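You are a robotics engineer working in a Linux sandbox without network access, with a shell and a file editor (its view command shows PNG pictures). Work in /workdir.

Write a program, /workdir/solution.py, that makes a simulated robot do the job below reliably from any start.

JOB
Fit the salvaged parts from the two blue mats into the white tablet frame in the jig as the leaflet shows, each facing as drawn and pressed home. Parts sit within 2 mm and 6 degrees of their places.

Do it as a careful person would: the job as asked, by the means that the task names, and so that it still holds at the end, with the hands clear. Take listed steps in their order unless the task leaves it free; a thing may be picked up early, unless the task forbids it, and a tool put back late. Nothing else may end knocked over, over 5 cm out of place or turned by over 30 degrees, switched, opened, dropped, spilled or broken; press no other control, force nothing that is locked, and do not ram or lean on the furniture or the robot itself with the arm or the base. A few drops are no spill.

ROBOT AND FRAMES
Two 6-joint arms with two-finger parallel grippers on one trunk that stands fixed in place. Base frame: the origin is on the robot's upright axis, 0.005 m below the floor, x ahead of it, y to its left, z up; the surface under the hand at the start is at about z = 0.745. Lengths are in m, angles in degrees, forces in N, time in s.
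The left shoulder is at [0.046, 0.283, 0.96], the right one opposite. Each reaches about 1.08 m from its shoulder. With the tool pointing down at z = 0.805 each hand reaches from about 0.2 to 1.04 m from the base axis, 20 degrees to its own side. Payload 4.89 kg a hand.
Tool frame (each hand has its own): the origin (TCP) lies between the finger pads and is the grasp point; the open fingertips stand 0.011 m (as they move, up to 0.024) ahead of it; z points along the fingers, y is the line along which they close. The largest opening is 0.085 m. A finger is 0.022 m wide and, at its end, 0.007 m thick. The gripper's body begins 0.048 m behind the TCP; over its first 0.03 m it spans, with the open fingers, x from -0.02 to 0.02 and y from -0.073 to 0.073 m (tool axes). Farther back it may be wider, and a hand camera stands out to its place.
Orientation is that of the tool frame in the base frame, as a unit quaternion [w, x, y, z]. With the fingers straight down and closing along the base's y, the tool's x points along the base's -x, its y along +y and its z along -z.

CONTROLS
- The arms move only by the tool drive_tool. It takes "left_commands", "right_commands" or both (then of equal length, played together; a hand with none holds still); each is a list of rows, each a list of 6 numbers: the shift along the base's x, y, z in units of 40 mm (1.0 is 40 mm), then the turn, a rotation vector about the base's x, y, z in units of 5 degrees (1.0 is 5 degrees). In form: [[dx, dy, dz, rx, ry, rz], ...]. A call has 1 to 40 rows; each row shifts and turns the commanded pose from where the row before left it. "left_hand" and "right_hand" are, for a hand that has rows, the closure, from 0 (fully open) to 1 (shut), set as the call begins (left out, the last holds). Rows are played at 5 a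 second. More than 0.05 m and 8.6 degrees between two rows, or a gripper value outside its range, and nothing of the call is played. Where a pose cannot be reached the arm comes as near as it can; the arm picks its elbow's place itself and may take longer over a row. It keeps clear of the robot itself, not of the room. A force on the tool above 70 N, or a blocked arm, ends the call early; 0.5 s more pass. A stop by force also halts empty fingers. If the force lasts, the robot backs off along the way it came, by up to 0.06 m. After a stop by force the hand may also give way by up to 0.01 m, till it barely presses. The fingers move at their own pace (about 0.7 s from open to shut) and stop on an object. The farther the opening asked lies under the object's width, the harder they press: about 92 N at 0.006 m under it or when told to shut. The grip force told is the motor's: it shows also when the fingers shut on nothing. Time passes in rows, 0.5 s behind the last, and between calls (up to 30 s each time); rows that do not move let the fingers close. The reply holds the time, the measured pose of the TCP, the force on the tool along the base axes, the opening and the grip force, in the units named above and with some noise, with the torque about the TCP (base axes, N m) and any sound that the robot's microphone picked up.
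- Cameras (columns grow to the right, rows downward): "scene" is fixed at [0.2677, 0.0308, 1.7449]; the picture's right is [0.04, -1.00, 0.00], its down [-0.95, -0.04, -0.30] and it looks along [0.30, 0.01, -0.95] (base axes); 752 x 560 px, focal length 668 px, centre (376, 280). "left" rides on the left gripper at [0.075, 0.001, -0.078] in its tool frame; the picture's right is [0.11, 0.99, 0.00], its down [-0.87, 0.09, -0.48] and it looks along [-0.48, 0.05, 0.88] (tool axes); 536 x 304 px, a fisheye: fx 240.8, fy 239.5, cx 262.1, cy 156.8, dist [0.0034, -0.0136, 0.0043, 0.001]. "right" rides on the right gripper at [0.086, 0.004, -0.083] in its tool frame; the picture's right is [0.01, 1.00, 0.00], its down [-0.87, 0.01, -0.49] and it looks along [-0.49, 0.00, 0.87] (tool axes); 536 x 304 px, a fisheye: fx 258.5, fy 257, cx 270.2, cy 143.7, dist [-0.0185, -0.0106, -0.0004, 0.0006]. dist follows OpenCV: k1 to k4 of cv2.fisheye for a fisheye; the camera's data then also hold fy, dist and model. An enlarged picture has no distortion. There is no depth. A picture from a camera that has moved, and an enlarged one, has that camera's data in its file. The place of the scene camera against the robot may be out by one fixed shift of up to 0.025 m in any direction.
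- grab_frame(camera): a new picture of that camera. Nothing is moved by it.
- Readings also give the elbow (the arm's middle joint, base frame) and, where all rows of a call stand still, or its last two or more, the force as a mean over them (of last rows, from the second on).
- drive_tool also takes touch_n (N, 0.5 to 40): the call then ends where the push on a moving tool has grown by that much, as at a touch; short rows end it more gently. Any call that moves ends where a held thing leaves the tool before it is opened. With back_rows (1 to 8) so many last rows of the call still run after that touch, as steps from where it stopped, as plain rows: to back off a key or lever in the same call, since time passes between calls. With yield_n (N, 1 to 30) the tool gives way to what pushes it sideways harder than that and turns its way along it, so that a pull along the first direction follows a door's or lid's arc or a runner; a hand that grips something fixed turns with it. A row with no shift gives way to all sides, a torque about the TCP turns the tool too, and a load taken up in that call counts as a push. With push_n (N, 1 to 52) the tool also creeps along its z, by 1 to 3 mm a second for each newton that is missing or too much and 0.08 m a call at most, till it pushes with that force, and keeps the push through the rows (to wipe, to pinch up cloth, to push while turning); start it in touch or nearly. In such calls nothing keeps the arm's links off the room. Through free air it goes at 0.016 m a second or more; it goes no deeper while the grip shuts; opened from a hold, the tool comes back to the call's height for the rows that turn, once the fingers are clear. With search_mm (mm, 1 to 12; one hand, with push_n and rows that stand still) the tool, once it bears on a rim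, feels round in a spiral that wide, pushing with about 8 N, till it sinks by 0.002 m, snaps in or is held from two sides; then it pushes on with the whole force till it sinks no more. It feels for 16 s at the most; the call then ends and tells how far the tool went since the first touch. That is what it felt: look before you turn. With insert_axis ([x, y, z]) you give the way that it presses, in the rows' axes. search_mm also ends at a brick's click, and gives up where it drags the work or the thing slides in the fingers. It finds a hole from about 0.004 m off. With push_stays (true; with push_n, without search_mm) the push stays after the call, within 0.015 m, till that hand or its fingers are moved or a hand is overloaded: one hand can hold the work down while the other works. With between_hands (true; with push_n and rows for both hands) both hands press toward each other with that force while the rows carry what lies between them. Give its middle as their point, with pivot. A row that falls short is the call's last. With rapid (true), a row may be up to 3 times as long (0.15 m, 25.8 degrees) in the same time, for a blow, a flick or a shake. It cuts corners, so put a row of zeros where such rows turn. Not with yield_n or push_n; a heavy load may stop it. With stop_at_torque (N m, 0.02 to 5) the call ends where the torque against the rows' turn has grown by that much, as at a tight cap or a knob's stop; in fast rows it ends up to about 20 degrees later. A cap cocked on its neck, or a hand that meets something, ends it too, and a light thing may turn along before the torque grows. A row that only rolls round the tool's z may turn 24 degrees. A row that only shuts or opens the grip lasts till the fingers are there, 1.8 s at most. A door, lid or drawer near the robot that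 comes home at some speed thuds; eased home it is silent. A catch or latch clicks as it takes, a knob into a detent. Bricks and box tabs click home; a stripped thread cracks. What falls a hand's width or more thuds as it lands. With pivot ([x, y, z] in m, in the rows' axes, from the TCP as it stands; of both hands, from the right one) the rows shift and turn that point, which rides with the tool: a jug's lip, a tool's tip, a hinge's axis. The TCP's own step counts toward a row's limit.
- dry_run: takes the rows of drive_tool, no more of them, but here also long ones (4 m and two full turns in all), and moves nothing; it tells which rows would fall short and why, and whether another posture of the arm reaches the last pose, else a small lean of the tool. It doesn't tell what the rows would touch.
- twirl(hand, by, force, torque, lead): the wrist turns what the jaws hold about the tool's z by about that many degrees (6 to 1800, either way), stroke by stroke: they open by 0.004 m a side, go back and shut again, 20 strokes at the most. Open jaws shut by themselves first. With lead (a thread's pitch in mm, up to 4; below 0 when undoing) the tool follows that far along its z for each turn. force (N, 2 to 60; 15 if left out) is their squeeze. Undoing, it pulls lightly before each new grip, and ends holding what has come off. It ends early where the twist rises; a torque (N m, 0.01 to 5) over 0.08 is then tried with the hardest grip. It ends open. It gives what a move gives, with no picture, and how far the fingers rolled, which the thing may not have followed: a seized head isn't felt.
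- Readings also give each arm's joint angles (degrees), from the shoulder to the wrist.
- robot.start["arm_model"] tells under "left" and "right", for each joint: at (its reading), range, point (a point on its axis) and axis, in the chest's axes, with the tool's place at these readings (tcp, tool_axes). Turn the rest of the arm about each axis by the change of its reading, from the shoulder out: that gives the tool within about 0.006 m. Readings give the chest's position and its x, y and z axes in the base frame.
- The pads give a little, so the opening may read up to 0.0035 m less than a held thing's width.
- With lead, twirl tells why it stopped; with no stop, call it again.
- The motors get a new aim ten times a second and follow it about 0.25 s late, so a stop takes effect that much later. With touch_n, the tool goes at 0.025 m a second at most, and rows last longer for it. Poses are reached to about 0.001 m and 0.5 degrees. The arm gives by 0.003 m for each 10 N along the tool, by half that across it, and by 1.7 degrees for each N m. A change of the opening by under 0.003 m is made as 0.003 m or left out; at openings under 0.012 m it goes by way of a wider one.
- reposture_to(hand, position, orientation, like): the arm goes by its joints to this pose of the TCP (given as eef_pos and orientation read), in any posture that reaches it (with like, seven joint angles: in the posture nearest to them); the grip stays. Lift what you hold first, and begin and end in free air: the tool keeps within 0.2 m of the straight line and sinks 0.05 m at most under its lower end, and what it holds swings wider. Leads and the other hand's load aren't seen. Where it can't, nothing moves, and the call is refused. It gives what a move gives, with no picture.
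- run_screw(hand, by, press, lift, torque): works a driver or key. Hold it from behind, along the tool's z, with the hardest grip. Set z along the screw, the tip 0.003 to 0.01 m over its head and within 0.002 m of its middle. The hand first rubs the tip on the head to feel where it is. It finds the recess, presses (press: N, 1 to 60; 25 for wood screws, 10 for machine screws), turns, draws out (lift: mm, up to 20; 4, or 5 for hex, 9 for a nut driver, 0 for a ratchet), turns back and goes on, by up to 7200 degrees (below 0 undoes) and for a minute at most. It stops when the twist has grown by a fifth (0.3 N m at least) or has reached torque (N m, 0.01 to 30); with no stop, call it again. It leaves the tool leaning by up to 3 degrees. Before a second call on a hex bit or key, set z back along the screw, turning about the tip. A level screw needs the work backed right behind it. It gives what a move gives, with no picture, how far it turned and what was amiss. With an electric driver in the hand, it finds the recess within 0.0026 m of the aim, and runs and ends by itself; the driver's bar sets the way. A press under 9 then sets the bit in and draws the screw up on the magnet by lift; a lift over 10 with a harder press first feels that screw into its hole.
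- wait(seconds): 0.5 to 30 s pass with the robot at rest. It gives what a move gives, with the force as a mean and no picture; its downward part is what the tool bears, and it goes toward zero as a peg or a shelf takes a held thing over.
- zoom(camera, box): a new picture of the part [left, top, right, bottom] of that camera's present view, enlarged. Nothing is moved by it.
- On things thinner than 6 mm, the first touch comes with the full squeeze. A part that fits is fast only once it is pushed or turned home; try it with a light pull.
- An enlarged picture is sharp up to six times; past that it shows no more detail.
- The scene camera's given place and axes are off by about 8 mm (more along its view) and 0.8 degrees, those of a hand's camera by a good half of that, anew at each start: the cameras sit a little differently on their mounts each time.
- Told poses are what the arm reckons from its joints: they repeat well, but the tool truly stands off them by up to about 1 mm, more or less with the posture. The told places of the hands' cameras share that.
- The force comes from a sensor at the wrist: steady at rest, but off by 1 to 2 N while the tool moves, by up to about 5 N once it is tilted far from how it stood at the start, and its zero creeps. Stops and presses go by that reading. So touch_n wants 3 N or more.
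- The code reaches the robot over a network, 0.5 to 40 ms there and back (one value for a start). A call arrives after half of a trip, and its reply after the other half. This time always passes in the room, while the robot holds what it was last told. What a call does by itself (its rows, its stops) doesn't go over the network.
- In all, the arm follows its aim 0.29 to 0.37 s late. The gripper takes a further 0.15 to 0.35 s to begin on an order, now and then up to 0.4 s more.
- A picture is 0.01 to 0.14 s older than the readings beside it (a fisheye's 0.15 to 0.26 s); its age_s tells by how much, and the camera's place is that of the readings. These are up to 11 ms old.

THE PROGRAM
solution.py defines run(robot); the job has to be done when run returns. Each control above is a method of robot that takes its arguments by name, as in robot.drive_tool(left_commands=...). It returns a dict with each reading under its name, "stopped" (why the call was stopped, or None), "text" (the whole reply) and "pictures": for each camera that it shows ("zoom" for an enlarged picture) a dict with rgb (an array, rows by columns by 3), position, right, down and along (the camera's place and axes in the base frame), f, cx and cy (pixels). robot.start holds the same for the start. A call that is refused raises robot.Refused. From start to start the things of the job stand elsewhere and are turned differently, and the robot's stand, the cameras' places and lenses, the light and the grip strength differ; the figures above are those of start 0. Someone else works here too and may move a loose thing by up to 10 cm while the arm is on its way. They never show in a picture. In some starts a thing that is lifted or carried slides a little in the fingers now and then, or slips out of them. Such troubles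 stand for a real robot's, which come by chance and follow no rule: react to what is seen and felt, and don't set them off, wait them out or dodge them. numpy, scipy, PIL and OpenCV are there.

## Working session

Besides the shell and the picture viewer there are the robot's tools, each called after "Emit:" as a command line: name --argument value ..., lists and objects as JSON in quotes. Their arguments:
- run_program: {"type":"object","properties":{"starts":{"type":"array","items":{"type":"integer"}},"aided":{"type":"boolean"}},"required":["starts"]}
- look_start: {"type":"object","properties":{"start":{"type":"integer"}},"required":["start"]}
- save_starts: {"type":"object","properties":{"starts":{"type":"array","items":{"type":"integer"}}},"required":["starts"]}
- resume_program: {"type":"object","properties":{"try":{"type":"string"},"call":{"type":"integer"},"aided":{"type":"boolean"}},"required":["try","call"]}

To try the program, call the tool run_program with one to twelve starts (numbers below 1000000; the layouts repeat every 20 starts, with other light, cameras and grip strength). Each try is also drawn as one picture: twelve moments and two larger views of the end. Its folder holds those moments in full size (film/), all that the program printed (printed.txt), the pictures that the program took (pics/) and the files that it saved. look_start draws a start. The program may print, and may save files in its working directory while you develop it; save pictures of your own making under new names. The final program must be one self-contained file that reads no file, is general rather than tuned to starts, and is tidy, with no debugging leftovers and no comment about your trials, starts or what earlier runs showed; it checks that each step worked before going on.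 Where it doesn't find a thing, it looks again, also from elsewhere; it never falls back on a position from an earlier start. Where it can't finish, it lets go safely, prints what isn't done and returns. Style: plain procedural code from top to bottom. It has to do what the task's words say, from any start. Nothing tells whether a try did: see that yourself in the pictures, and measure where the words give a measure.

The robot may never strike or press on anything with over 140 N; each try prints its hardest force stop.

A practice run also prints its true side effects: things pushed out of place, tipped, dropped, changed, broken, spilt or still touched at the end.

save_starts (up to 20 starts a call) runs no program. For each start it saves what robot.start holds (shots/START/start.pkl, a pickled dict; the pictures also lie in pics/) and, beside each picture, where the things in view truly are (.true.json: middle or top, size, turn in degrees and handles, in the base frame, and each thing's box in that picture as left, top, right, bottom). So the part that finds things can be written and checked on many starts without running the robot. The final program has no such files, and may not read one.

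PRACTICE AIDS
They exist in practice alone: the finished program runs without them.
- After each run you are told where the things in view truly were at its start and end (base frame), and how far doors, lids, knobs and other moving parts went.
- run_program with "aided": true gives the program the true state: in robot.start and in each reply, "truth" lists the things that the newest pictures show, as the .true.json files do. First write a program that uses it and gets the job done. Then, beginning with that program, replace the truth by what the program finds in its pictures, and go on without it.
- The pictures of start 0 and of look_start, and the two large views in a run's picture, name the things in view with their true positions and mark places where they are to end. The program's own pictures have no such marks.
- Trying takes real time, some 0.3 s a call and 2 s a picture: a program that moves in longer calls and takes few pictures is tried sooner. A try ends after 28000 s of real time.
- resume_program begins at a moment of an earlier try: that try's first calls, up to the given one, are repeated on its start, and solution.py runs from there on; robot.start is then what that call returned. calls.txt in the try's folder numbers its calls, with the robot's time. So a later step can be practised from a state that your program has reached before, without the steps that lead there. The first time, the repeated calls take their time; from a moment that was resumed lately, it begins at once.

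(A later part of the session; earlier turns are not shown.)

```bash
cd /workdir/dev && ls && cat build.sh && wc -l s1*.py s2*.py s3*.py s4*.py s5*.py && cat s1*.py
```

```text
L5.pkl
PP.pkl
PW.pkl
a.py
base.py
build.sh
devtail.py
e1.py
e2.py
e3.py
e4.py
fit2.py
fitframe.py
frame0.pkl
geo.py
off.py
old
parts1.py
parts2.py
q.py
s1_models.py
s2_vision.py
s3_robot.py
s4_survey.py
s5_task.py
seats.py
show.sh
sm.py
sm7.py
t1.py
t10.py
t2.py
t3.py
t4.py
t5.py
t6.py
t7.py
t8.py
t9.py
tr.py
viz.py
x1.py
x2.py
x3.py
x4.py
x5.py
x6.py
x7.py
x8.py
#!/bin/bash
# build.sh piece...   (dev build)
cd /workdir/dev; (cat s1_models.py; echo; echo; cat s2_vision.py s3_robot.py "$@" devtail.py) > ../solution.py; python3 -m py_compile ../solution.py
   94 s1_models.py
  328 s2_vision.py
  149 s3_robot.py
  222 s4_survey.py
  409 s5_task.py
 1202 total
"""Fit the salvaged parts from the two blue mats into the tablet frame, in the leaflet's order.

Lengths are in mm and angles in degrees. A pose is a 4 x 4 matrix into the base frame.
"""
import itertools
from types import SimpleNamespace

import cv2
import numpy as np
from scipy.optimize import least_squares
from scipy.spatial.transform import Rotation

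# ---------------------------------------------------------------- what the things look like

WHITE, BEIGE, STEEL, SILVER = (200, 200, 196), (165, 163, 142), (128, 130, 134), (175, 175, 170)
GREY, DARK, BLACK = (125, 122, 120), (62, 62, 64), (45, 45, 47)
GOLD, BRASS, YELLOW, ORANGE = (195, 155, 70), (130, 105, 52), (205, 155, 45), (175, 98, 58)
RED, GREEN, TEAL, NAVY, LENS = (115, 40, 38), (55, 110, 62), (45, 105, 112), (45, 72, 100), (25, 30, 65)
CREAM, GILT = (185, 183, 162), (190, 150, 70)
SHINY = (SILVER, GILT)


def mirrored(x, y, dx, dy, *rest):
    """The same patch at x +- dx and y +- dy."""
    return [(x + a, y + b, *rest) for a in {-dx, dx} for b in {-dy, dy}]


# A drawing lists patches (x, y, width, length, corner radius, height, colour) in painting order,
# the outline first, facing as in the leaflet's view from above. The true size is measured.
DRAWINGS = {
    "frame": [
        (0, 0, 246, 168, 10, 0, WHITE), (-0.6, 19.08, 160.9, 113.9, 1, 0, STEEL),
        *[(x, y, 48.1, 8.15, 0, 0, CREAM) for x in (-41, 41) for y in (-12, 20, 52)],
        (-13, -57, 120, 28, 7, 0, BEIGE), (82, -57, 40, 20, 6, 0, BEIGE),
        (-102, -16, 20, 40, 6, 0, BEIGE), (104, -8, 20, 40, 6, 0, BEIGE),
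        (-103, -61, 16, 9.6, 4, 0, BEIGE), (-93, 30, 12, 24, 4.5, 0, BEIGE),
        (-99, 66, 11, 11, 4, 0, BEIGE), (96, 68, 26, 10, 4, 0, BEIGE), (104, 38, 13, 13, 4.5, 0, BEIGE),
        (88.86, -35.9, 7.65, 7.65, 1, 0, DARK), (-114.56, 17.93, 2.6, 11.95, 0, 0, DARK),
        (-112.04, -43.9, 5.65, 3.68, 0, 0, DARK)],
    "main board": [
        (0, 0, 120, 28, 1, 1.6, GREEN), (33.25, 2.6, 11.8, 5.7, 0, 2.4, SILVER),
        (27, -5.5, 12.2, 5.7, 0, 2.4, SILVER), (39.1, -6.6, 5, 4.3, 0, 2.4, SILVER),
        *mirrored(-38, 0, 11.9, 7.9, 5.4, 5.4, 0, 3.8, WHITE),
        *mirrored(0, 0, 7.9, 7.9, 5.4, 5.4, 0, 3.8, WHITE),
        *mirrored(51, 0, 3.7, 5.7, 3.8, 3.8, 0, 3.8, WHITE),
        (-38, 0, 26.8, 18.8, 0, 2.8, GOLD), (-38, 0, 25.2, 17.2, 0, 2.8, DARK),
        (0, 0, 18.8, 18.8, 0, 2.8, GOLD), (0, 0, 17.2, 17.2, 0, 2.8, DARK), (51, 0, 8, 12, 0, 2.8, WHITE)],
    "charging board": [
        (0, 0, 40, 20, 1, 1.6, TEAL),
        *[(x, y, size, size, size / 2, 1.6, colour) for size, colour in ((3.6, GOLD), (1.7, BLACK))
          for x, y in ((12.4, 7.3), (-12.4, 7.3), (-12.4, -7.3))],
        (-0.8, -3.1, 10.2, 4.9, 0, 2.5, DARK), (8.5, -6.6, 8.4, 6.6, 1, 2.5, SILVER), (-12, 0, 8, 12, 0, 2.8, WHITE)],
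    "long shield can": [(0, 0, 26, 18, 1, 2.6, SILVER)],
    "square shield can": [(0, 0, 18, 18, 1, 2.6, SILVER)],
    "flex link": [
        (0, 0, 40, 9, 0, 2.4, ORANGE), *mirrored(0, 0, 16, 0, 8, 12, 0, 2.9, ORANGE),
        *mirrored(0, 0, 16, 0, 6.1, 10.1, 0, 3, SILVER)],
    "headphone jack": [
        (0, 0, 16, 9.5, 0.5, 5.25, WHITE), (-6.4, 0, 2.8, 8.4, 0, 5.3, BLACK),
        *[(x, 0, 1.5, 8, 0, 5.3, GOLD) for x in (-2, 2, 5.5)]],
    "side key": [(0, 0, 4.2, 21, 1.2, 5.4, GREY)],
    "camera module": [(0, 0, 10.6, 10.6, 0.3, 4.9, SILVER), (0, 0, 8.8, 8.8, 4.4, 6, BLACK),
                      (0, 0, 4.4, 4.4, 2.2, 6.2, LENS)],
    "aerial block": [
        (0, 0, 12, 24, 1, 3.6, BRASS), (-3.5, 0.5, 2.1, 20, 0, 3.6, GILT), (0, 0, 2.1, 21, 0, 3.6, GILT),
        (3.5, -0.5, 2.1, 20, 0, 3.6, GILT), (-1.75, 9.5, 5.6, 2, 0, 3.6, GILT), (1.75, -9.5, 5.6, 2, 0, 3.6, GILT)],
    "buzzer motor": [(0, 0, 13, 13, 1.5, 3.6, RED), (0, 0, 10, 10, 5, 5.25, SILVER)],
    "narrow board": [
        (0, 0, 26, 10, 1, 1.5, NAVY), (-2.7, -1.2, 9.6, 4.4, 0, 2.4, SILVER),
        (-3.65, 3, 1.4, 2.3, 0, 1.9, GOLD), (8, 0, 6, 6, 0, 2.65, WHITE)],
    "speaker": [
        (0, 0, 20, 40, 2, 5, BLACK), *mirrored(0, 0, 4, 16, 3.1, 3.1, 0, 5, GOLD),
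        (0, 0, 13.1, 24, 4, 5, GREY), (0, 0, 10.6, 21.1, 3, 5, DARK)],
    "battery": [
        (0, 0, 56, 100, 2, 4, WHITE), (0, 5, 46, 70, 1, 4, DARK), (0, -45, 56, 10, 0, 4, YELLOW),
        *mirrored(0, -45.5, 12, 0, 6, 5, 0, 4, (225, 195, 110))],
}

TOP, SIDE, BACK = range(3)


def faces_of(name):
    """Drawings of a part with its top up, on its side and on its back; the long parts do not tumble."""
    drawing = DRAWINGS[name]
    _, _, width, depth, _, body, colour = drawing[0]
    short, long = sorted((width, depth))
    height = max(patch[5] for patch in drawing)
    if long > 60:
        return [drawing]
    if name == "flex link":
        return [drawing, mirrored(0, 0, 16, 0, 8, 3, 0, 12, ORANGE), drawing[:3]]
    if name.endswith("board"):
        body, colour = 2.4, BLACK
    return [drawing, [(0, 0, long, body, 0, short, colour)], [(0, 0, long, short, 1, height, colour)]]
```

```bash
cd /workdir/dev && cat s2*.py
```

```text
# ---------------------------------------------------------------- geometry

inverse = np.linalg.inv
length = np.linalg.norm


def pose_of(position=(0, 0, 0), yaw=0, pitch=0, roll=0):
    pose = np.eye(4)
    pose[:3, :3] = Rotation.from_euler("ZYX", [yaw, pitch, roll], degrees=True).as_matrix()
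    pose[:3, 3] = position
    return pose


def nudged(pose, change):
    """The pose shifted and turned in its own axes by (x, y, z, yaw, pitch, roll)."""
    return pose @ pose_of(change[:3], *change[3:6])


def angles_of(pose):
    return Rotation.from_matrix(pose[:3, :3]).as_euler("ZYX", degrees=True)


def raised(pose, height):
    return pose_of((0, 0, height)) @ pose


def level(pose, height=0):
    return pose_of(pose[:3, 3] + (0, 0, height), angles_of(pose)[0])


def turn_between(pose, other):
    return Rotation.from_matrix(other[:3, :3] @ pose[:3, :3].T).as_rotvec(degrees=True)


def carry(pose, points):
    return np.asarray(points, float) @ pose[:3, :3].T + pose[:3, 3]


def wrapped(angle, period=360):
    return (angle + period / 2) % period - period / 2


def tip_reach(opening):
    """How far the fingertips stand ahead of the TCP: they swing on links."""
    return np.sqrt(57.15 ** 2 - (opening / 2 - 6) ** 2) - 33.15


def outside_by(patch, points):
    """Signed distance of the points from a patch's border."""
    x, y, width, depth, radius = patch[:5]
    gap = np.abs(points[..., :2] - (x, y)) - (width / 2 - radius, depth / 2 - radius)
    return length(np.maximum(gap, 0), axis=-1) + np.minimum(gap.max(axis=-1), 0) - radius


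def patch_at(shapes, points):
    """Index of the patch that shows at each point, -1 for none."""
    index = np.full(len(points), -1)
    for i, shape in enumerate(shapes):
        index[outside_by(shape, points) < 0] = i
    return index


def border_of(shape, spacing):
    """Points on a patch's border, and the outward normals there."""
    x, y, width, depth, radius, height = shape
    if np.isclose(2 * radius, width):
        turn = np.linspace(0, 2 * np.pi, int(np.pi * width / spacing) + 4, endpoint=False)
        normals = np.c_[np.cos(turn), np.sin(turn), 0 * turn]
        return (x, y, height) + radius * normals, normals
    points, normals = [], []
    for nx, ny in ((1, 0), (-1, 0), (0, 1), (0, -1)):
        half = max((depth if nx else width) / 2 - max(radius, 0.5), 0)
        count = int(2 * half / spacing) + 1
        for along in ((np.arange(count) + 0.5) / count * 2 - 1) * half:
            points.append((x + nx * width / 2 + ny * along, y + ny * depth / 2 + nx * along, height))
            normals.append((nx, ny, 0))
    return np.array(points), np.array(normals, float)


def build_model(drawing, scale, rough=False):
    """A drawing as edge points (with normal, colour step and drop) and as coloured spots.

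    A rough model also counts edges that run into the foot of their side face.
    """
    shapes = np.array([patch[:6] for patch in drawing], float) * scale
    colours = np.array([patch[6] for patch in drawing], float)
    shiny = np.array([patch[6] in SHINY for patch in drawing])
    size = 2 * (np.abs(shapes[:, :2]) + shapes[:, 2:4] / 2).max(axis=0)
    spacing = np.clip(size.max() / 70, 0.4, 1.5)
    edges = []
    for i, shape in enumerate(shapes):
        points, normals = border_of(shape, spacing)
        inner, outer = patch_at(shapes, points - 0.1 * normals), patch_at(shapes, points + 0.3 * normals)
        drop = shape[5] - np.where(outer < 0, 0, shapes[outer, 5])
        step = np.where(outer[:, None] < 0, 0, colours[i] - colours[outer])
        keep = (inner == i) & (outer < i) & (drop >= 0) & np.where(outer < 0, drop > 0, step.any(axis=1))
        step /= np.maximum(length(step, axis=1, keepdims=True), 1)
        step[shiny[i] | shiny[outer]] = 0
        edges.append(np.c_[points, normals, step, drop][keep])
    feet = edges[0] * (1, 1, 0, 1, 1, 1, 0, 0, 0, -1)
    edges = np.vstack(edges + [feet])
    spots = np.array(list(itertools.product(np.linspace(-0.46, 0.46, 24), repeat=2))) * size
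    owner = patch_at(shapes, spots)
    spots, owner = np.c_[spots, shapes[owner, 5]][owner >= 0], owner[owner >= 0]
    corners = np.array([(-1, -1, 0), (1, -1, 0), (1, 1, 0), (-1, 1, 0)]) * np.r_[size / 2, 0]
    return SimpleNamespace(size=size, height=shapes[:, 5].max(), corners=corners, spacing=spacing, rough=rough,
                           points=edges[:, :3], normals=edges[:, 3:6], steps=edges[:, 6:9], drops=edges[:, 9],
                           spots=spots, colours=colours[owner])


# ---------------------------------------------------------------- seeing

FAINT, LIKELY, GOOD, SURE = 0.3, 0.45, 0.62, 0.8  # how well a model matches a view


def to_pixels(lens, camera, points):
    local = carry(inverse(camera), points)
    flat = local[..., :2] / np.maximum(local[..., 2:], 1e-3)
    if lens.get("model") == "fisheye":
        radius = np.maximum(length(flat, axis=-1, keepdims=True), 1e-9)
        angle = np.arctan(radius)
        flat = flat / radius * angle * np.polyval([*lens["dist"][::-1], 1], angle ** 2)
    return flat * (lens["f"], lens.get("fy", lens["f"])) + (lens["cx"] - 0.5, lens["cy"] - 0.5)


def colours_at(view, points):
    """The picture's colours at a two-dimensional array of points."""
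    pixels = to_pixels(view.lens, view.camera, points).astype(np.float32)
    return cv2.remap(view.image, pixels, None, cv2.INTER_LINEAR, borderMode=cv2.BORDER_REPLICATE)


def pixel_size(view, point):
    return length(point - view.camera[:3, 3]) / view.lens["f"]


def in_sight(view, points):
    """Which points are in the picture and not behind one of the view's blocking boxes."""
    pixels = to_pixels(view.lens, view.camera, points)
    seen = ((pixels > 3) & (pixels < np.array(view.image.shape[1::-1]) - 4)).all(axis=-1)
    for pose, low, high in view.blockers:
        eye = carry(inverse(pose), view.camera[:3, 3])
        ray = carry(inverse(pose), points) - eye + 1e-9
        a, b = (np.array(low) - eye) / ray, (np.array(high) - eye) / ray
        enter, leave = np.minimum(a, b).max(axis=-1), np.maximum(a, b).min(axis=-1)
        seen &= (enter > leave) | (enter > 1) | (leave < 0)
    return seen


def gripper_boxes(tool, opening):
    """The fingers and the body as boxes in the hand's upright axes."""
    tip, inner = -tip_reach(opening), opening / 2
    boxes = [(tool, (-22, -inner - 45, tip + 40), (22, -inner + 2, 120)),
             (tool, (-22, inner - 2, tip + 40), (22, inner + 45, 120)), (tool, (-38, -45, 45), (38, 45, 150))]
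    for side in (-1, 1):
        boxes.append((tool, (-11.5, side * (inner + 0.3), tip), (11.5, side * (inner + 9), tip + 42)))
        boxes.append((tool, (-9, side * (inner + 7), tip + 1), (9, side * (inner + 20), tip + 42)))
    return boxes


def without(view, things):
    """The view with what lies behind these (model, pose) pairs counted as hidden."""
    boxes = [(pose, (*(-model.size / 2 - 1.5), -2), (*(model.size / 2 + 1.5), model.height + 0.5))
             for model, pose in things]
    return SimpleNamespace(**{**vars(view), "blockers": view.blockers + boxes})


def clean_edges(view, model, pose):
    """The edge points that show clearly, and the room round each up to the other edge of its side face."""
    to_eye = carry(inverse(pose), view.camera[:3, 3]) - model.points
    face = np.abs(model.drops) * (to_eye * model.normals).sum(axis=1) / to_eye[:, 2]
    clear = (face > 1) | ((face < 0.25) | model.rough) & (model.drops >= 0)
    index = np.flatnonzero(in_sight(view, carry(pose, model.points)) & clear)
    return index, np.where(face > 1, face / 2, np.inf)[index]


def measure_edges(view, model, pose, span):
    """Seek each edge within the span: the indices found, where they are, and how many were sought."""
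    index, room = clean_edges(view, model, pose)
    if not len(index):
        return index, np.zeros((0, 3)), 0
    points, normals, steps = model.points[index], model.normals[index], model.steps[index]
    pixel = pixel_size(view, pose[:3, 3])
    count = max(int(2 * span / pixel), 4)
    offsets = np.arange(-count, count + 1) * pixel / 2
    lines = points[:, None] + offsets[:, None] * normals[:, None]
    sideways = np.cross(normals, (0, 0, model.spacing))[:, None]
    profile = np.mean([colours_at(view, carry(pose, lines + k * sideways)) for k in np.linspace(-0.5, 0.5, 5)], axis=0)
    slope = cv2.Sobel(cv2.GaussianBlur(profile, (7, 1), 1.2), -1, 1, 0, ksize=1)
    slope /= profile.mean(axis=(1, 2), keepdims=True) + 30
    strength = np.where(steps.any(axis=1)[:, None], -(slope * steps[:, None]).sum(axis=2), length(slope, axis=2))
    before, middle, after = strength[:, :-2], strength[:, 1:-1], strength[:, 2:]
    peaks = np.where((middle > before) & (middle >= after) & (middle > 0.025), middle, 0)
    away = offsets[1:-1] / np.minimum(room, offsets[-1])[:, None]
    peaks *= np.exp(-away ** 2) * (np.abs(away) < 1)
    best = peaks.argmax(axis=1)
    at = np.arange(len(index)), best
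    bend = np.minimum(before[at] - 2 * middle[at] + after[at], -1e-9)
    offset = offsets[best + 1] + pixel / 4 * (before[at] - after[at]) / bend
    found = peaks[at] > 0
    return index[found], carry(pose, points + offset[:, None] * normals)[found], len(index)


def edge_errors(model, pose, eye, index, seen, scale=1.0):
    """How far the lines of sight through the seen points pass from the model's edges."""
    back = inverse(pose)
    eye = carry(back, eye)
    rays, points = carry(back, seen) - eye, model.points[index] * scale
    hits = eye + rays * ((points[:, 2] - eye[2]) / rays[:, 2])[:, None]
    return ((hits - points) * model.normals[index]).sum(axis=1)


def softened(errors, width):
    """Errors for a least-squares fit in which those beyond the width hardly count."""
    return np.sign(errors) * np.sqrt(np.log1p((errors / width) ** 2))


def fit_pose(views, model, guess, freedom, spans=(1.5, 0.8, 0.5)):
    """Fit the model's edges to the views. Freedom tells how far each of the six values may be out.

    Returns the pose and the share of the edges that were seen where it has them.
    """
    freedom, change, share = np.array(freedom, float), np.zeros(6), 0.0
    for span in spans:
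        found = [(view.camera[:3, 3], *measure_edges(view, model, nudged(guess, change * freedom), span))
                 for view in views]
        if sum(len(index) for _, index, _, _ in found) < 12:
            return guess, 0.0

        def errors(change):
            pose = nudged(guess, change * freedom)
            return np.concatenate([edge_errors(model, pose, eye, index, seen) for eye, index, seen, _ in found])

        change = least_squares(lambda c: np.r_[0.4 * softened(errors(c), span / 4), c], change,
                               x_scale="jac", ftol=1e-4).x
        near = max(0.25, 0.7 * max(pixel_size(view, guess[:3, 3]) for view in views))
        share = np.sum(np.abs(errors(change)) < near) / sum(sought for *_, sought in found)
    return nudged(guess, change * freedom), share


def colour_error(view, model, pose):
    """How unlike the drawing's colours those at this pose are; brightness counts little."""
    spots = carry(pose, model.spots)
    seen = in_sight(view, spots)
    if seen.mean() < 0.3:
        return np.inf
    ratio = np.log((colours_at(view, spots[None, seen])[0] + 25) / (model.colours[seen] + 25))
    light = ratio.mean(axis=1)
    tint = length(ratio - light[:, None], axis=1).mean()
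    tint += 4 * max(tint - 0.12 - np.log(model.colours + 25).std(axis=1).mean(), 0)
    return tint + 0.3 * np.abs(light - np.median(light)).mean() + 0.5 * max(abs(np.median(light)) - 0.35, 0)


def ground_grid(centre, radius, cell):
    """A level square of points round the centre; rows run along y, columns along x."""
    steps = np.arange(-int(radius / cell), int(radius / cell) + 1) * cell
    x, y = np.meshgrid(steps, steps)
    return np.dstack([x, y, 0 * x]) + centre


def edge_features(view, grid, cell):
    """For each cell the direction of the brightness step, and the line of any colour step."""
    shrink = cell / pixel_size(view, grid.mean(axis=(0, 1)))
    smooth = SimpleNamespace(**{**vars(view), "image": cv2.GaussianBlur(view.image, (0, 0), 0.4 * shrink)})
    image = np.log(colours_at(smooth, grid) + 30)
    gx, gy = cv2.Sobel(image, -1, 1, 0) / 8, cv2.Sobel(image, -1, 0, 1) / 8
    power = (gx ** 2 + gy ** 2).mean(axis=2)
    power = (power + cv2.GaussianBlur(power, (0, 0), 1.5)) / 2 + 0.025 ** 2
    features = np.dstack([gx.mean(axis=2) / np.sqrt(power), gy.mean(axis=2) / np.sqrt(power),
                          (gx ** 2 - gy ** 2).mean(axis=2) / power, (2 * gx * gy).mean(axis=2) / power])
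    return (features * in_sight(view, grid)[..., None]).astype(np.float32)


def candidates(view, model, guess, radius, turn=180, count=4):
    """The level poses within the radius and turn of the guess whose edges match best."""
    centre, eye = guess[:3, 3], view.camera[:3, 3]
    reach = length(model.size) / 2
    cell = max(np.clip(reach / 45, 0.35, 2.5), 0.8 * pixel_size(view, centre), radius / 300)
    half = int((reach + model.height) / cell) + 2
    grid = ground_grid(centre, radius + (half + 1) * cell, cell)
    features = edge_features(view, grid, cell)
    yaws = angles_of(guess)[0] + np.linspace(-turn, turn, 2 * int(np.radians(turn) * reach / cell / 2.5) + 3)
    sign = np.where(np.abs(model.steps.sum(axis=1)) > 1.5, -np.sign(model.steps.sum(axis=1)), 0)
    best, best_yaw, upper = -np.inf, 0, model.drops >= 0
    for yaw in yaws:
        pose = pose_of(centre, yaw)
        rays = carry(pose, model.points) - eye
        cells = (eye + rays * ((centre[2] - eye[2]) / rays[:, 2:]) - centre) / cell + half
        column, row = np.clip(np.rint(cells[:, :2]).astype(int), 0, 2 * half).T
        nx, ny, _ = pose[:3, :3] @ model.normals.T
        template = np.zeros((2 * half + 1, 2 * half + 1, 4), np.float32)
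        wanted = np.c_[sign * nx, sign * ny, (sign == 0) * (nx ** 2 - ny ** 2), (sign == 0) * 2 * nx * ny]
        np.add.at(template, (row[upper], column[upper]), wanted[upper])
        score = cv2.matchTemplate(features, template, cv2.TM_CCORR) / upper.sum()
        best_yaw, best = np.where(score > best, yaw, best_yaw), np.maximum(score, best)
    places, poses = grid[half:-half, half:-half], []
    for _ in range(count):
        at = np.unravel_index(best.argmax(), best.shape)
        if best[at] > 0.15:
            poses.append(pose_of(places[at], best_yaw[at]))
        best[length(places - places[at], axis=2) < max(0.3 * model.size.min(), 2)] = 0
    return poses


def recognise(view, model, guess, radius, turn=180, heights=(0,)):
    """How well (up to 1) and where the thing shows best within the radius and turn of the guess."""
    best = 0.0, guess
    for height in heights:
        poses = candidates(view, model, raised(guess, height), radius, turn)
        if poses and turn == 180:
            poses.append(nudged(poses[0], (0, 0, 0, 180)))
        for pose in poses:
            pose, share = fit_pose([view], model, pose, (3, 3, 2, 5, 1, 1))
            quality = share - 0.5 * colour_error(view, model, pose)
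            if quality > best[0]:
                best = quality, pose
        if best[0] > SURE:
            break
    return best


def triangulate(views, poses, model):
    """The first of the poses, shifted to where the lines of sight to the thing's top cross."""
    top = (0, 0, model.points[model.drops >= 0, 2].mean())
    points = [carry(pose, top) for pose in poses]
    rays = [point - view.camera[:3, 3] for view, point in zip(views, points)]
    across = [np.eye(3) - np.outer(ray, ray) / (ray @ ray) for ray in rays]
    crossing = np.linalg.solve(sum(across), sum(matrix @ point for matrix, point in zip(across, points)))
    return pose_of(crossing - points[0]) @ poses[0]
```

```bash
cd /workdir/dev && cat s3*.py s4_survey.py
```

```text
# ---------------------------------------------------------------- the hands

UPRIGHT = np.diag([-1.0, 1.0, -1.0, 1.0])
STILL = [0.0] * 6
WIDEST = 85.1
TABLE = 745


def read(hand, what):
    return np.array(hand.reply[hand.name + "_" + what])


def opening_of(hand):
    return 1000 * float(read(hand, "gripper_width"))


def hand_pose(hand):
    """The TCP's pose in upright axes: z away from the fingertips, y along the closing, the camera at -x."""
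    pose = pose_of(1000 * read(hand, "eef_pos"))
    pose[:3, :3] = Rotation.from_quat(np.roll(read(hand, "orientation"), -1)).as_matrix()
    return pose @ UPRIGHT


def fingertips(hand):
    return carry(hand_pose(hand), (0, 0, -tip_reach(opening_of(hand))))


def holds(hand):
    return opening_of(hand) > 1 and read(hand, "grasp_force") > 6


def told_camera(picture):
    pose = pose_of(1000 * np.array(picture["position"]))
    pose[:3, :3] = Rotation.from_matrix(np.c_[picture["right"], picture["down"], picture["along"]]).as_matrix()
    return pose


def new_hand(robot, name):
    fisheye = robot.start["pictures"][name]
    axis = 1000 * np.array(robot.start["arm_model"][name]["point"][0][:2])
    hand = SimpleNamespace(robot=robot, name=name, reply=robot.start, fisheye=fisheye, axis=axis, fix=np.eye(4),
                           gain=130 / np.median(fisheye["rgb"]), snapped=False)
    hand.mount = inverse(hand_pose(hand)) @ told_camera(fisheye)
    return hand


def wrist_turn(hand, pose):
    """The direction of the arm at this pose, and how far the hand is turned from it."""
    x, y = pose[:2, 3] - hand.axis
    bearing = np.degrees(np.arctan2(y, x) + np.sign(hand.axis[1]) * np.arcsin(min(133 / np.hypot(x, y), 1)))
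    return bearing, wrapped(angles_of(pose)[0] - bearing)


def row(shift=(0, 0, 0), turn=(0, 0, 0)):
    return [float(value) for value in (*np.divide(shift, 40), *np.divide(turn, 5))]


def drive(hand, rows, opening=None, **options):
    if opening is not None:
        options[hand.name + "_hand"] = float(np.clip(1 - opening / WIDEST, 0, 1))
    hand.reply = hand.robot.drive_tool(**{hand.name + "_commands": rows}, **options)
    hand.snapped |= any(line.startswith("heard") and "snap" in line for line in hand.reply["text"].splitlines())
    return hand.reply


def move(hand, goal, opening=None, stride=40):
    """Go straight to the pose, in the motors' whole steps, turning the way round that the wrist allows."""
    start = hand_pose(hand)
    end = pose_of(start[:3, 3] + np.rint((goal - start)[:3, 3]))
    end[:3, :3] = Rotation.from_rotvec(np.rint(2 * turn_between(start, goal)) / 2, degrees=True).as_matrix() @ start[:3, :3]
    a, b = (np.r_[pose[:3, 3], sum(wrist_turn(hand, pose)), angles_of(pose)[1:]] for pose in (start, end))
    count = int(max(length((b - a)[:3]) / stride, length((b - a)[3:]) / 8)) + 1
    way = [pose_of(values[:3], *values[3:]) for values in np.linspace(a, b, count + 1)]
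    rows = [row((q - p)[:3, 3], turn_between(p, q)) for p, q in zip(way, way[1:])] + [STILL] * 2
    for first in range(0, len(rows), 40):
        if drive(hand, rows[first:first + 40], opening)["stopped"]:
            raise RuntimeError("the %s arm was stopped: %s" % (hand.name, hand.reply["stopped"]))


def lower(hand, depth, force=4):
    """Go down slowly by that much at most; tells whether something was touched."""
    return bool(drive(hand, [row((0, 0, -1))] * max(round(depth), 1), touch_n=force)["stopped"])


def rise(hand, height, opening=None):
    count = int(height / 25) + 1
    drive(hand, [row((0, 0, height / count))] * count, opening)


def point_camera(hand, point, distance, yaw, tilt, opening=WIDEST):
    """Set the hand's camera that far from the point, looking at it."""
    goal = pose_of(point, yaw, tilt)
    goal[:3, 3] -= goal[:3, :3] @ carry(hand.mount, (0, 0, distance))
    move(hand, goal, opening)


def park(hand):
    place = pose_of((400, 1.2 * hand.axis[1], TABLE + 200))
    if length((hand_pose(hand) - place)[:3, 3]) > 20:
        move(hand, place)


def let_go(hand):
    """Put down whatever the hand holds, right where it is, and get clear of the work."""
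    if holds(hand):
        lower(hand, 40) or lower(hand, 40)
        drive(hand, [STILL], opening_of(hand) + 6)
    rise(hand, max(TABLE + 70 - fingertips(hand)[2], 1))


def stitched(pictures):
    """One lens and image from enlarged pictures that were all taken from one place."""
    f = np.median([p["f"] for p in pictures])
    frames = np.array([(np.array([(0, 0), p["rgb"].shape[1::-1]]) - (p["cx"], p["cy"])) * f / p["f"] for p in pictures])
    low, high = frames[:, 0].min(axis=0), frames[:, 1].max(axis=0)
    image = np.zeros((*np.rint(high - low).astype(int)[::-1], 3), np.uint8)
    for picture, (x, y) in zip(pictures, frames[:, 0] - low):
        k = f / picture["f"]
        cv2.warpAffine(picture["rgb"], np.array([(k, 0, x + (k - 1) / 2), (0, k, y + (k - 1) / 2)]),
                       image.shape[1::-1], image, borderMode=cv2.BORDER_TRANSPARENT)
    return {**pictures[0], "rgb": image, "f": f, "fy": f, "cx": -low[0], "cy": -low[1]}


def look(hand, points=None, tile=300):
    """A view from the hand's camera: all of it, or round the points, enlarged in tiles of at most so many pixels."""
    tool = hand_pose(hand)
    if points is None:
        picture = hand.robot.grab_frame(camera=hand.name)["pictures"][hand.name]
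    else:
        pixels = to_pixels(hand.fisheye, tool @ hand.mount @ hand.fix, points)
        size = np.array(hand.fisheye["rgb"].shape[1::-1])
        low = np.clip(pixels.min(axis=0), 0, size - 40)
        high = np.clip(pixels.max(axis=0), low + 40, size)
        counts = np.ceil((high - low) / tile).astype(int)
        overlap = 16
        step = (high - low - overlap) / counts
        boxes = [np.r_[low + step * at, low + step * at + step + overlap] for at in np.ndindex(*counts)]
        picture = stitched([hand.robot.zoom(camera=hand.name, box=np.rint(box).astype(int).tolist())["pictures"]["zoom"]
                            for box in boxes])
    image = cv2.GaussianBlur((picture["rgb"] * hand.gain).astype(np.float32), (0, 0), 0.6)
    return SimpleNamespace(lens=picture, camera=told_camera(picture) @ hand.fix, image=image,
                           blockers=gripper_boxes(tool, opening_of(hand)))


def around(model, pose, margin):
    """The corners of a thing's outline, widened by the margin."""
    return carry(pose, model.corners + margin * np.sign(model.corners))


# ---------------------------------------------------------------- finding the frame and the parts

JIG = 17  # how far the jig stands out round the frame


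def spot_frame(hand):
    """Look over the table from high up till the frame shows; returns its rough pose and scale."""
    for x, y in ((600, 0), (560, 200), (560, -200), (430, 0)):
        guess = pose_of((x, y, TABLE + 12))
        point_camera(hand, guess[:3, 3], 450, 0, 12)
        view = look(hand)
        for scale in (1.0, 0.94, 1.06, 0.88, 1.12):
            model = build_model(DRAWINGS["frame"], scale)
            for pose in candidates(view, model, guess, 300, count=1):
                nearer = look(hand, around(model, pose, 30))
                pose, share = fit_pose([nearer], model, pose, (9, 9, 30, 5, 0.3, 0.3), (6, 4, 2, 1.5))
                if share > 0.6:
                    eye = nearer.camera[:3, 3]
                    stretch = (guess[2, 3] - eye[2]) / (pose[2, 3] - eye[2])
                    return pose_of(eye + stretch * (pose[:3, 3] - eye), angles_of(pose)[0]), scale * stretch
    raise RuntimeError("the frame is not to be seen")


def sight_frame(view, model, guess, radius, turn):
    """The frame's pose in this view, or None."""
    for height in (0, -8, 8, -16, 16):
        for pose in candidates(view, model, nudged(guess, (0, 0, height)), radius, turn, count=1):
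            pose, share = fit_pose([view], model, pose, (9, 9, 15, 3, 2, 2), (5, 3, 2, 1.2))
            if share > 0.6:
                return pose
    return None


def calibrate(hand, frame, scale):
    """From six views of the frame and a touch, find how the hand's camera sits, the frame's pose and its scale."""
    model, sightings, whites = build_model(DRAWINGS["frame"], scale), [], []
    for aside, distance, yaw, tilt in ((0, 320, 0, 0), (0, 220, -85, 0), (80, 220, 0, 0), (0, 220, 85, 0),
                                       (-80, 220, 0, 0), (0, 170, 0, 20)):
        point_camera(hand, frame[:3, 3] + (0, aside, 0), distance, yaw, tilt)
        view = look(hand, around(model, frame, 15), 600)
        pose = sight_frame(view, model, frame, 30, 4)
        if pose is not None:
            index, seen, _ = measure_edges(view, model, pose, 1.0)
            sightings.append((told_camera(view.lens), index, carry(inverse(view.camera), seen)))
            white = carry(pose, model.spots[(model.colours == WHITE).all(axis=1)])
            whites.append(np.median(colours_at(view, white[None, in_sight(view, white)])[0], axis=0))
    if len(sightings) < 5:
        raise RuntimeError("the %s camera does not see the frame well" % hand.name)

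    def errors(values, touches):
        pose, cameras = nudged(frame, values[6:12]), [nudged(told, values[:6]) for told, _, _ in sightings]
        return np.concatenate([edge_errors(model, pose, camera[:3, 3], index, carry(camera, seen), 1 + values[12])
                               for camera, (_, index, seen) in zip(cameras, sightings)]
                              + [np.full(300, carry(inverse(pose), tip)[2]) for tip in touches])

    values = least_squares(errors, np.zeros(13), x_scale="jac", loss="soft_l1", f_scale=0.3, args=([],)).x
    move(hand, pose_of(nudged(frame, values[6:12])[:3, 3] + (0, 0, tip_reach(0) + 14)), 0)
    if not lower(hand, 28):
        raise RuntimeError("the %s hand does not feel the frame" % hand.name)
    tip = fingertips(hand)
    note("touch", carry(inverse(nudged(frame, values[6:12])), tip))  #DEV
    rise(hand, 60)
    values = least_squares(errors, values, x_scale="jac", loss="soft_l1", f_scale=0.3, args=([tip],)).x
    hand.fix, frame = nudged(np.eye(4), values[:6]), nudged(frame, values[6:12])
    hand.gain = hand.gain / np.median(whites, axis=0) * WHITE
    note("calibrate", hand.name, len(sightings), values[:6], 1000 * scale * (1 + values[12]), frame)  #DEV
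    return frame, scale * (1 + values[12])


def find_mats(hand, frame):
    """The corners of the two blue mats."""
    centre, cell = frame[:3, 3] - (0, 0, 10), 3
    grid = ground_grid(centre, 650, cell)
    mask = np.zeros(grid.shape[:2], bool)
    for aside in (0, 150, -150):
        point_camera(hand, centre + (-20, aside, 0), 480, 0, 12)
        view = look(hand)
        red, green, blue = colours_at(view, grid).transpose(2, 0, 1)
        mask |= (blue > 1.3 * red) & (blue > green) & (blue > 40) & in_sight(view, grid)
        solid = cv2.morphologyEx(mask.astype(np.uint8), cv2.MORPH_OPEN, np.ones((3, 3), np.uint8))
        boxes = [cv2.minAreaRect(outline) for outline in cv2.findContours(solid, cv2.RETR_EXTERNAL, cv2.CHAIN_APPROX_SIMPLE)[0]
                 if cv2.contourArea(outline) * cell ** 2 > 20000]
        mats = [grid[0, 0] + np.c_[cell * cv2.boxPoints(box), np.zeros(4)] for box in boxes]
        if len(mats) >= 2:
            return sorted(mats, key=lambda mat: length(mat.mean(axis=0) - centre))[:2]
    raise RuntimeError("the two blue mats are not to be seen")


def use_hand(job, hand):
    """Get the other hand out of this one's way."""
    for other in job.hands:
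        if other is not hand:
            park(other)
    return hand


def nearer_hand(job, place):
    return use_hand(job, min(job.hands, key=lambda hand: length(place[:2] - hand.axis)))


def square(place, half):
    return place + [(x, y, 0) for x in (-half, half) for y in (-half, half)]


def is_plain(part):
    return len(DRAWINGS[part.name]) == 1


def survey(job, corners, yaw=0):
    """A sharp view of the area between the corners, and the area's middle."""
    middle = pose_of((*corners[:, :2].mean(axis=0), job.frame[2, 3] - 3))
    hand = nearer_hand(job, middle[:3, 3])
    point_camera(hand, middle[:3, 3], 380, yaw, 12)
    return look(hand, corners, 130), middle


def spot_parts(job):
    """Give each part the place on the mats where it shows best; the richly marked ones choose first."""
    surveys, taken = [survey(job, mat) for mat in job.mats], []
    keep("survey", views=[v for v, _ in surveys], middles=[m for _, m in surveys], scale=job.scale)  #DEV
    for part in sorted(job.parts, key=lambda part: (is_plain(part), -part.model.size.prod())):
        quality, part.pose = max((recognise(without(view, taken), part.model, middle, 150) for view, middle in surveys),
                                 key=lambda found: found[0])
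        note("spot", part.name, quality, part.pose)  #DEV
        part.lost = quality < LIKELY and examine(job, part, [part.pose[:3, 3]], [TOP]) < GOOD
        if not part.lost:
            taken.append((part.model, part.pose))
    for part in job.parts:
        if part.lost:
            search(job, part)
        part.home = part.pose


def odds(part, face):
    """What is added to a face's match. A plain part counts as top up until it fails to snap in."""
    if is_plain(part):
        return -1.0 * (face == (TOP if part.doubted else BACK))
    return 0.2 * (face == TOP)


def examine(job, part, places, faces):
    """Look closely at each place, and give the part the pose and the face that match best; tells how well."""
    twins = [(other.model, other.pose) for other in job.parts
             if other.name == part.name and other is not part and not other.lost]
    best, size = FAINT, part.model.size.max()
    for place in places:
        within = (np.abs(carry(inverse(job.frame), place)[:2]) < job.model.size / 2 + JIG).all()
        ground, yaw = job.frame[2, 3] - (0 if within else 7), 0
        for radius in (8 + size / 3, 4):
            guess = pose_of((*place[:2], ground))
            hand = nearer_hand(job, place)
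            point_camera(hand, guess[:3, 3], 185, yaw, 20)
            view = without(look(hand, square(guess[:3, 3], radius + size / 2 + 8), 600), twins)
            quality, pose, face = max(((*recognise(view, part.faces[face], guess, radius, heights=(0, 5, -5)), face)
                                       for face in faces), key=lambda found: found[0] + odds(part, found[2]))
            note("  examine", face, quality, pose)  #DEV
            keep("examine " + part.name, views=[view], pose=pose, face=face, guess=guess, scale=job.scale)  #DEV
            place, yaw = pose[:3, 3], wrapped(angles_of(pose)[0] + 90 * part.faces[face].size.argmax(), 180)
            if quality < FAINT:
                break
        if quality > best:
            best, part.pose, part.face, part.model, part.lost = quality, level(pose), face, part.faces[face], False
        if best > SURE:
            break
    return best


def search(job, part):
    """Seek a missing part on and round the mats and the frame, nearest to its last place first."""
    places = [(mat.mean(axis=0) + corner) / 2 for mat in job.mats for corner in mat] + [job.frame[:3, 3]]
    places.sort(key=lambda place: length(place - part.pose[:3, 3]))
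    known = [(other.model, other.pose) for other in job.parts
             if other.done or not other.lost and other.name.split()[-1] == part.name.split()[-1]]
    for yaw, place in itertools.product((0, 45), [part.pose[:3, 3], *places]):
        view, middle = survey(job, square(place, 150), yaw)
        quality, pose = recognise(without(view, known), part.faces[TOP], middle, 150, heights=(-8, 2))
        note("search", part.name, place, quality, pose)  #DEV
        keep("search " + part.name, views=[view], middle=middle, pose=pose, scale=job.scale)  #DEV
        part.lost = quality < FAINT or examine(job, part, [pose[:3, 3]], [TOP]) < GOOD
        if not part.lost:
            return
    raise LookupError("the %s is not to be seen" % part.name)


def overview(job, part):
    """A view of the part's first place, the frame and what lies round them."""
    corners = np.vstack([square(part.home[:3, 3], 130), around(job.model, job.frame, 40)])
    middle = (corners.min(axis=0) + corners.max(axis=0)) / 2
    hand = nearer_hand(job, part.home[:3, 3])
    point_camera(hand, middle + (70, 0, 0), 450, 0, 12)
    return look(hand, corners, 220)


def changed_places(job, part, before):
    """The places where a new overview differs most from the earlier one."""
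    after = overview(job, part)
    keep("change " + part.name, views=[before, after], frame=job.frame, home=part.home, scale=job.scale)  #DEV
    grid = ground_grid((part.home + job.frame)[:3, 3] / 2, 380, 1)
    seen = in_sight(before, grid) & in_sight(after, grid)
    old, new = (cv2.GaussianBlur(np.log(colours_at(view, grid) + 25), (0, 0), 0.7) for view in (before, after))
    new -= np.median((new - old)[seen], axis=0)
    change = length(new - np.clip(new, cv2.erode(old, None), cv2.dilate(old, None)), axis=2)
    size = part.faces[TOP].size
    change = cv2.GaussianBlur(np.clip(change / 0.15 - 0.3, 0, 1) * seen, (0, 0), size.mean() / 4)
    places = []
    while change.max() > 0.05 and len(places) < 4:
        places.append(grid[np.unravel_index(change.argmax(), change.shape)])
        note("  change", change.max(), places[-1])  #DEV
        change[length(grid - places[-1], axis=2) < 6 + size.max() / 3] = 0
    return places


def find_again(job, part, before):
    """Find where and how the part lies now: where it was put, where something has changed, or anywhere."""
    faces = range(len(part.faces))
    places = [] if part.lost else [part.pose[:3, 3]]
    if examine(job, part, places, faces) < SURE:
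        part.lost = True
        examine(job, part, [*changed_places(job, part, before), *places, part.home[:3, 3]], faces)
    if part.lost:
        search(job, part)
```

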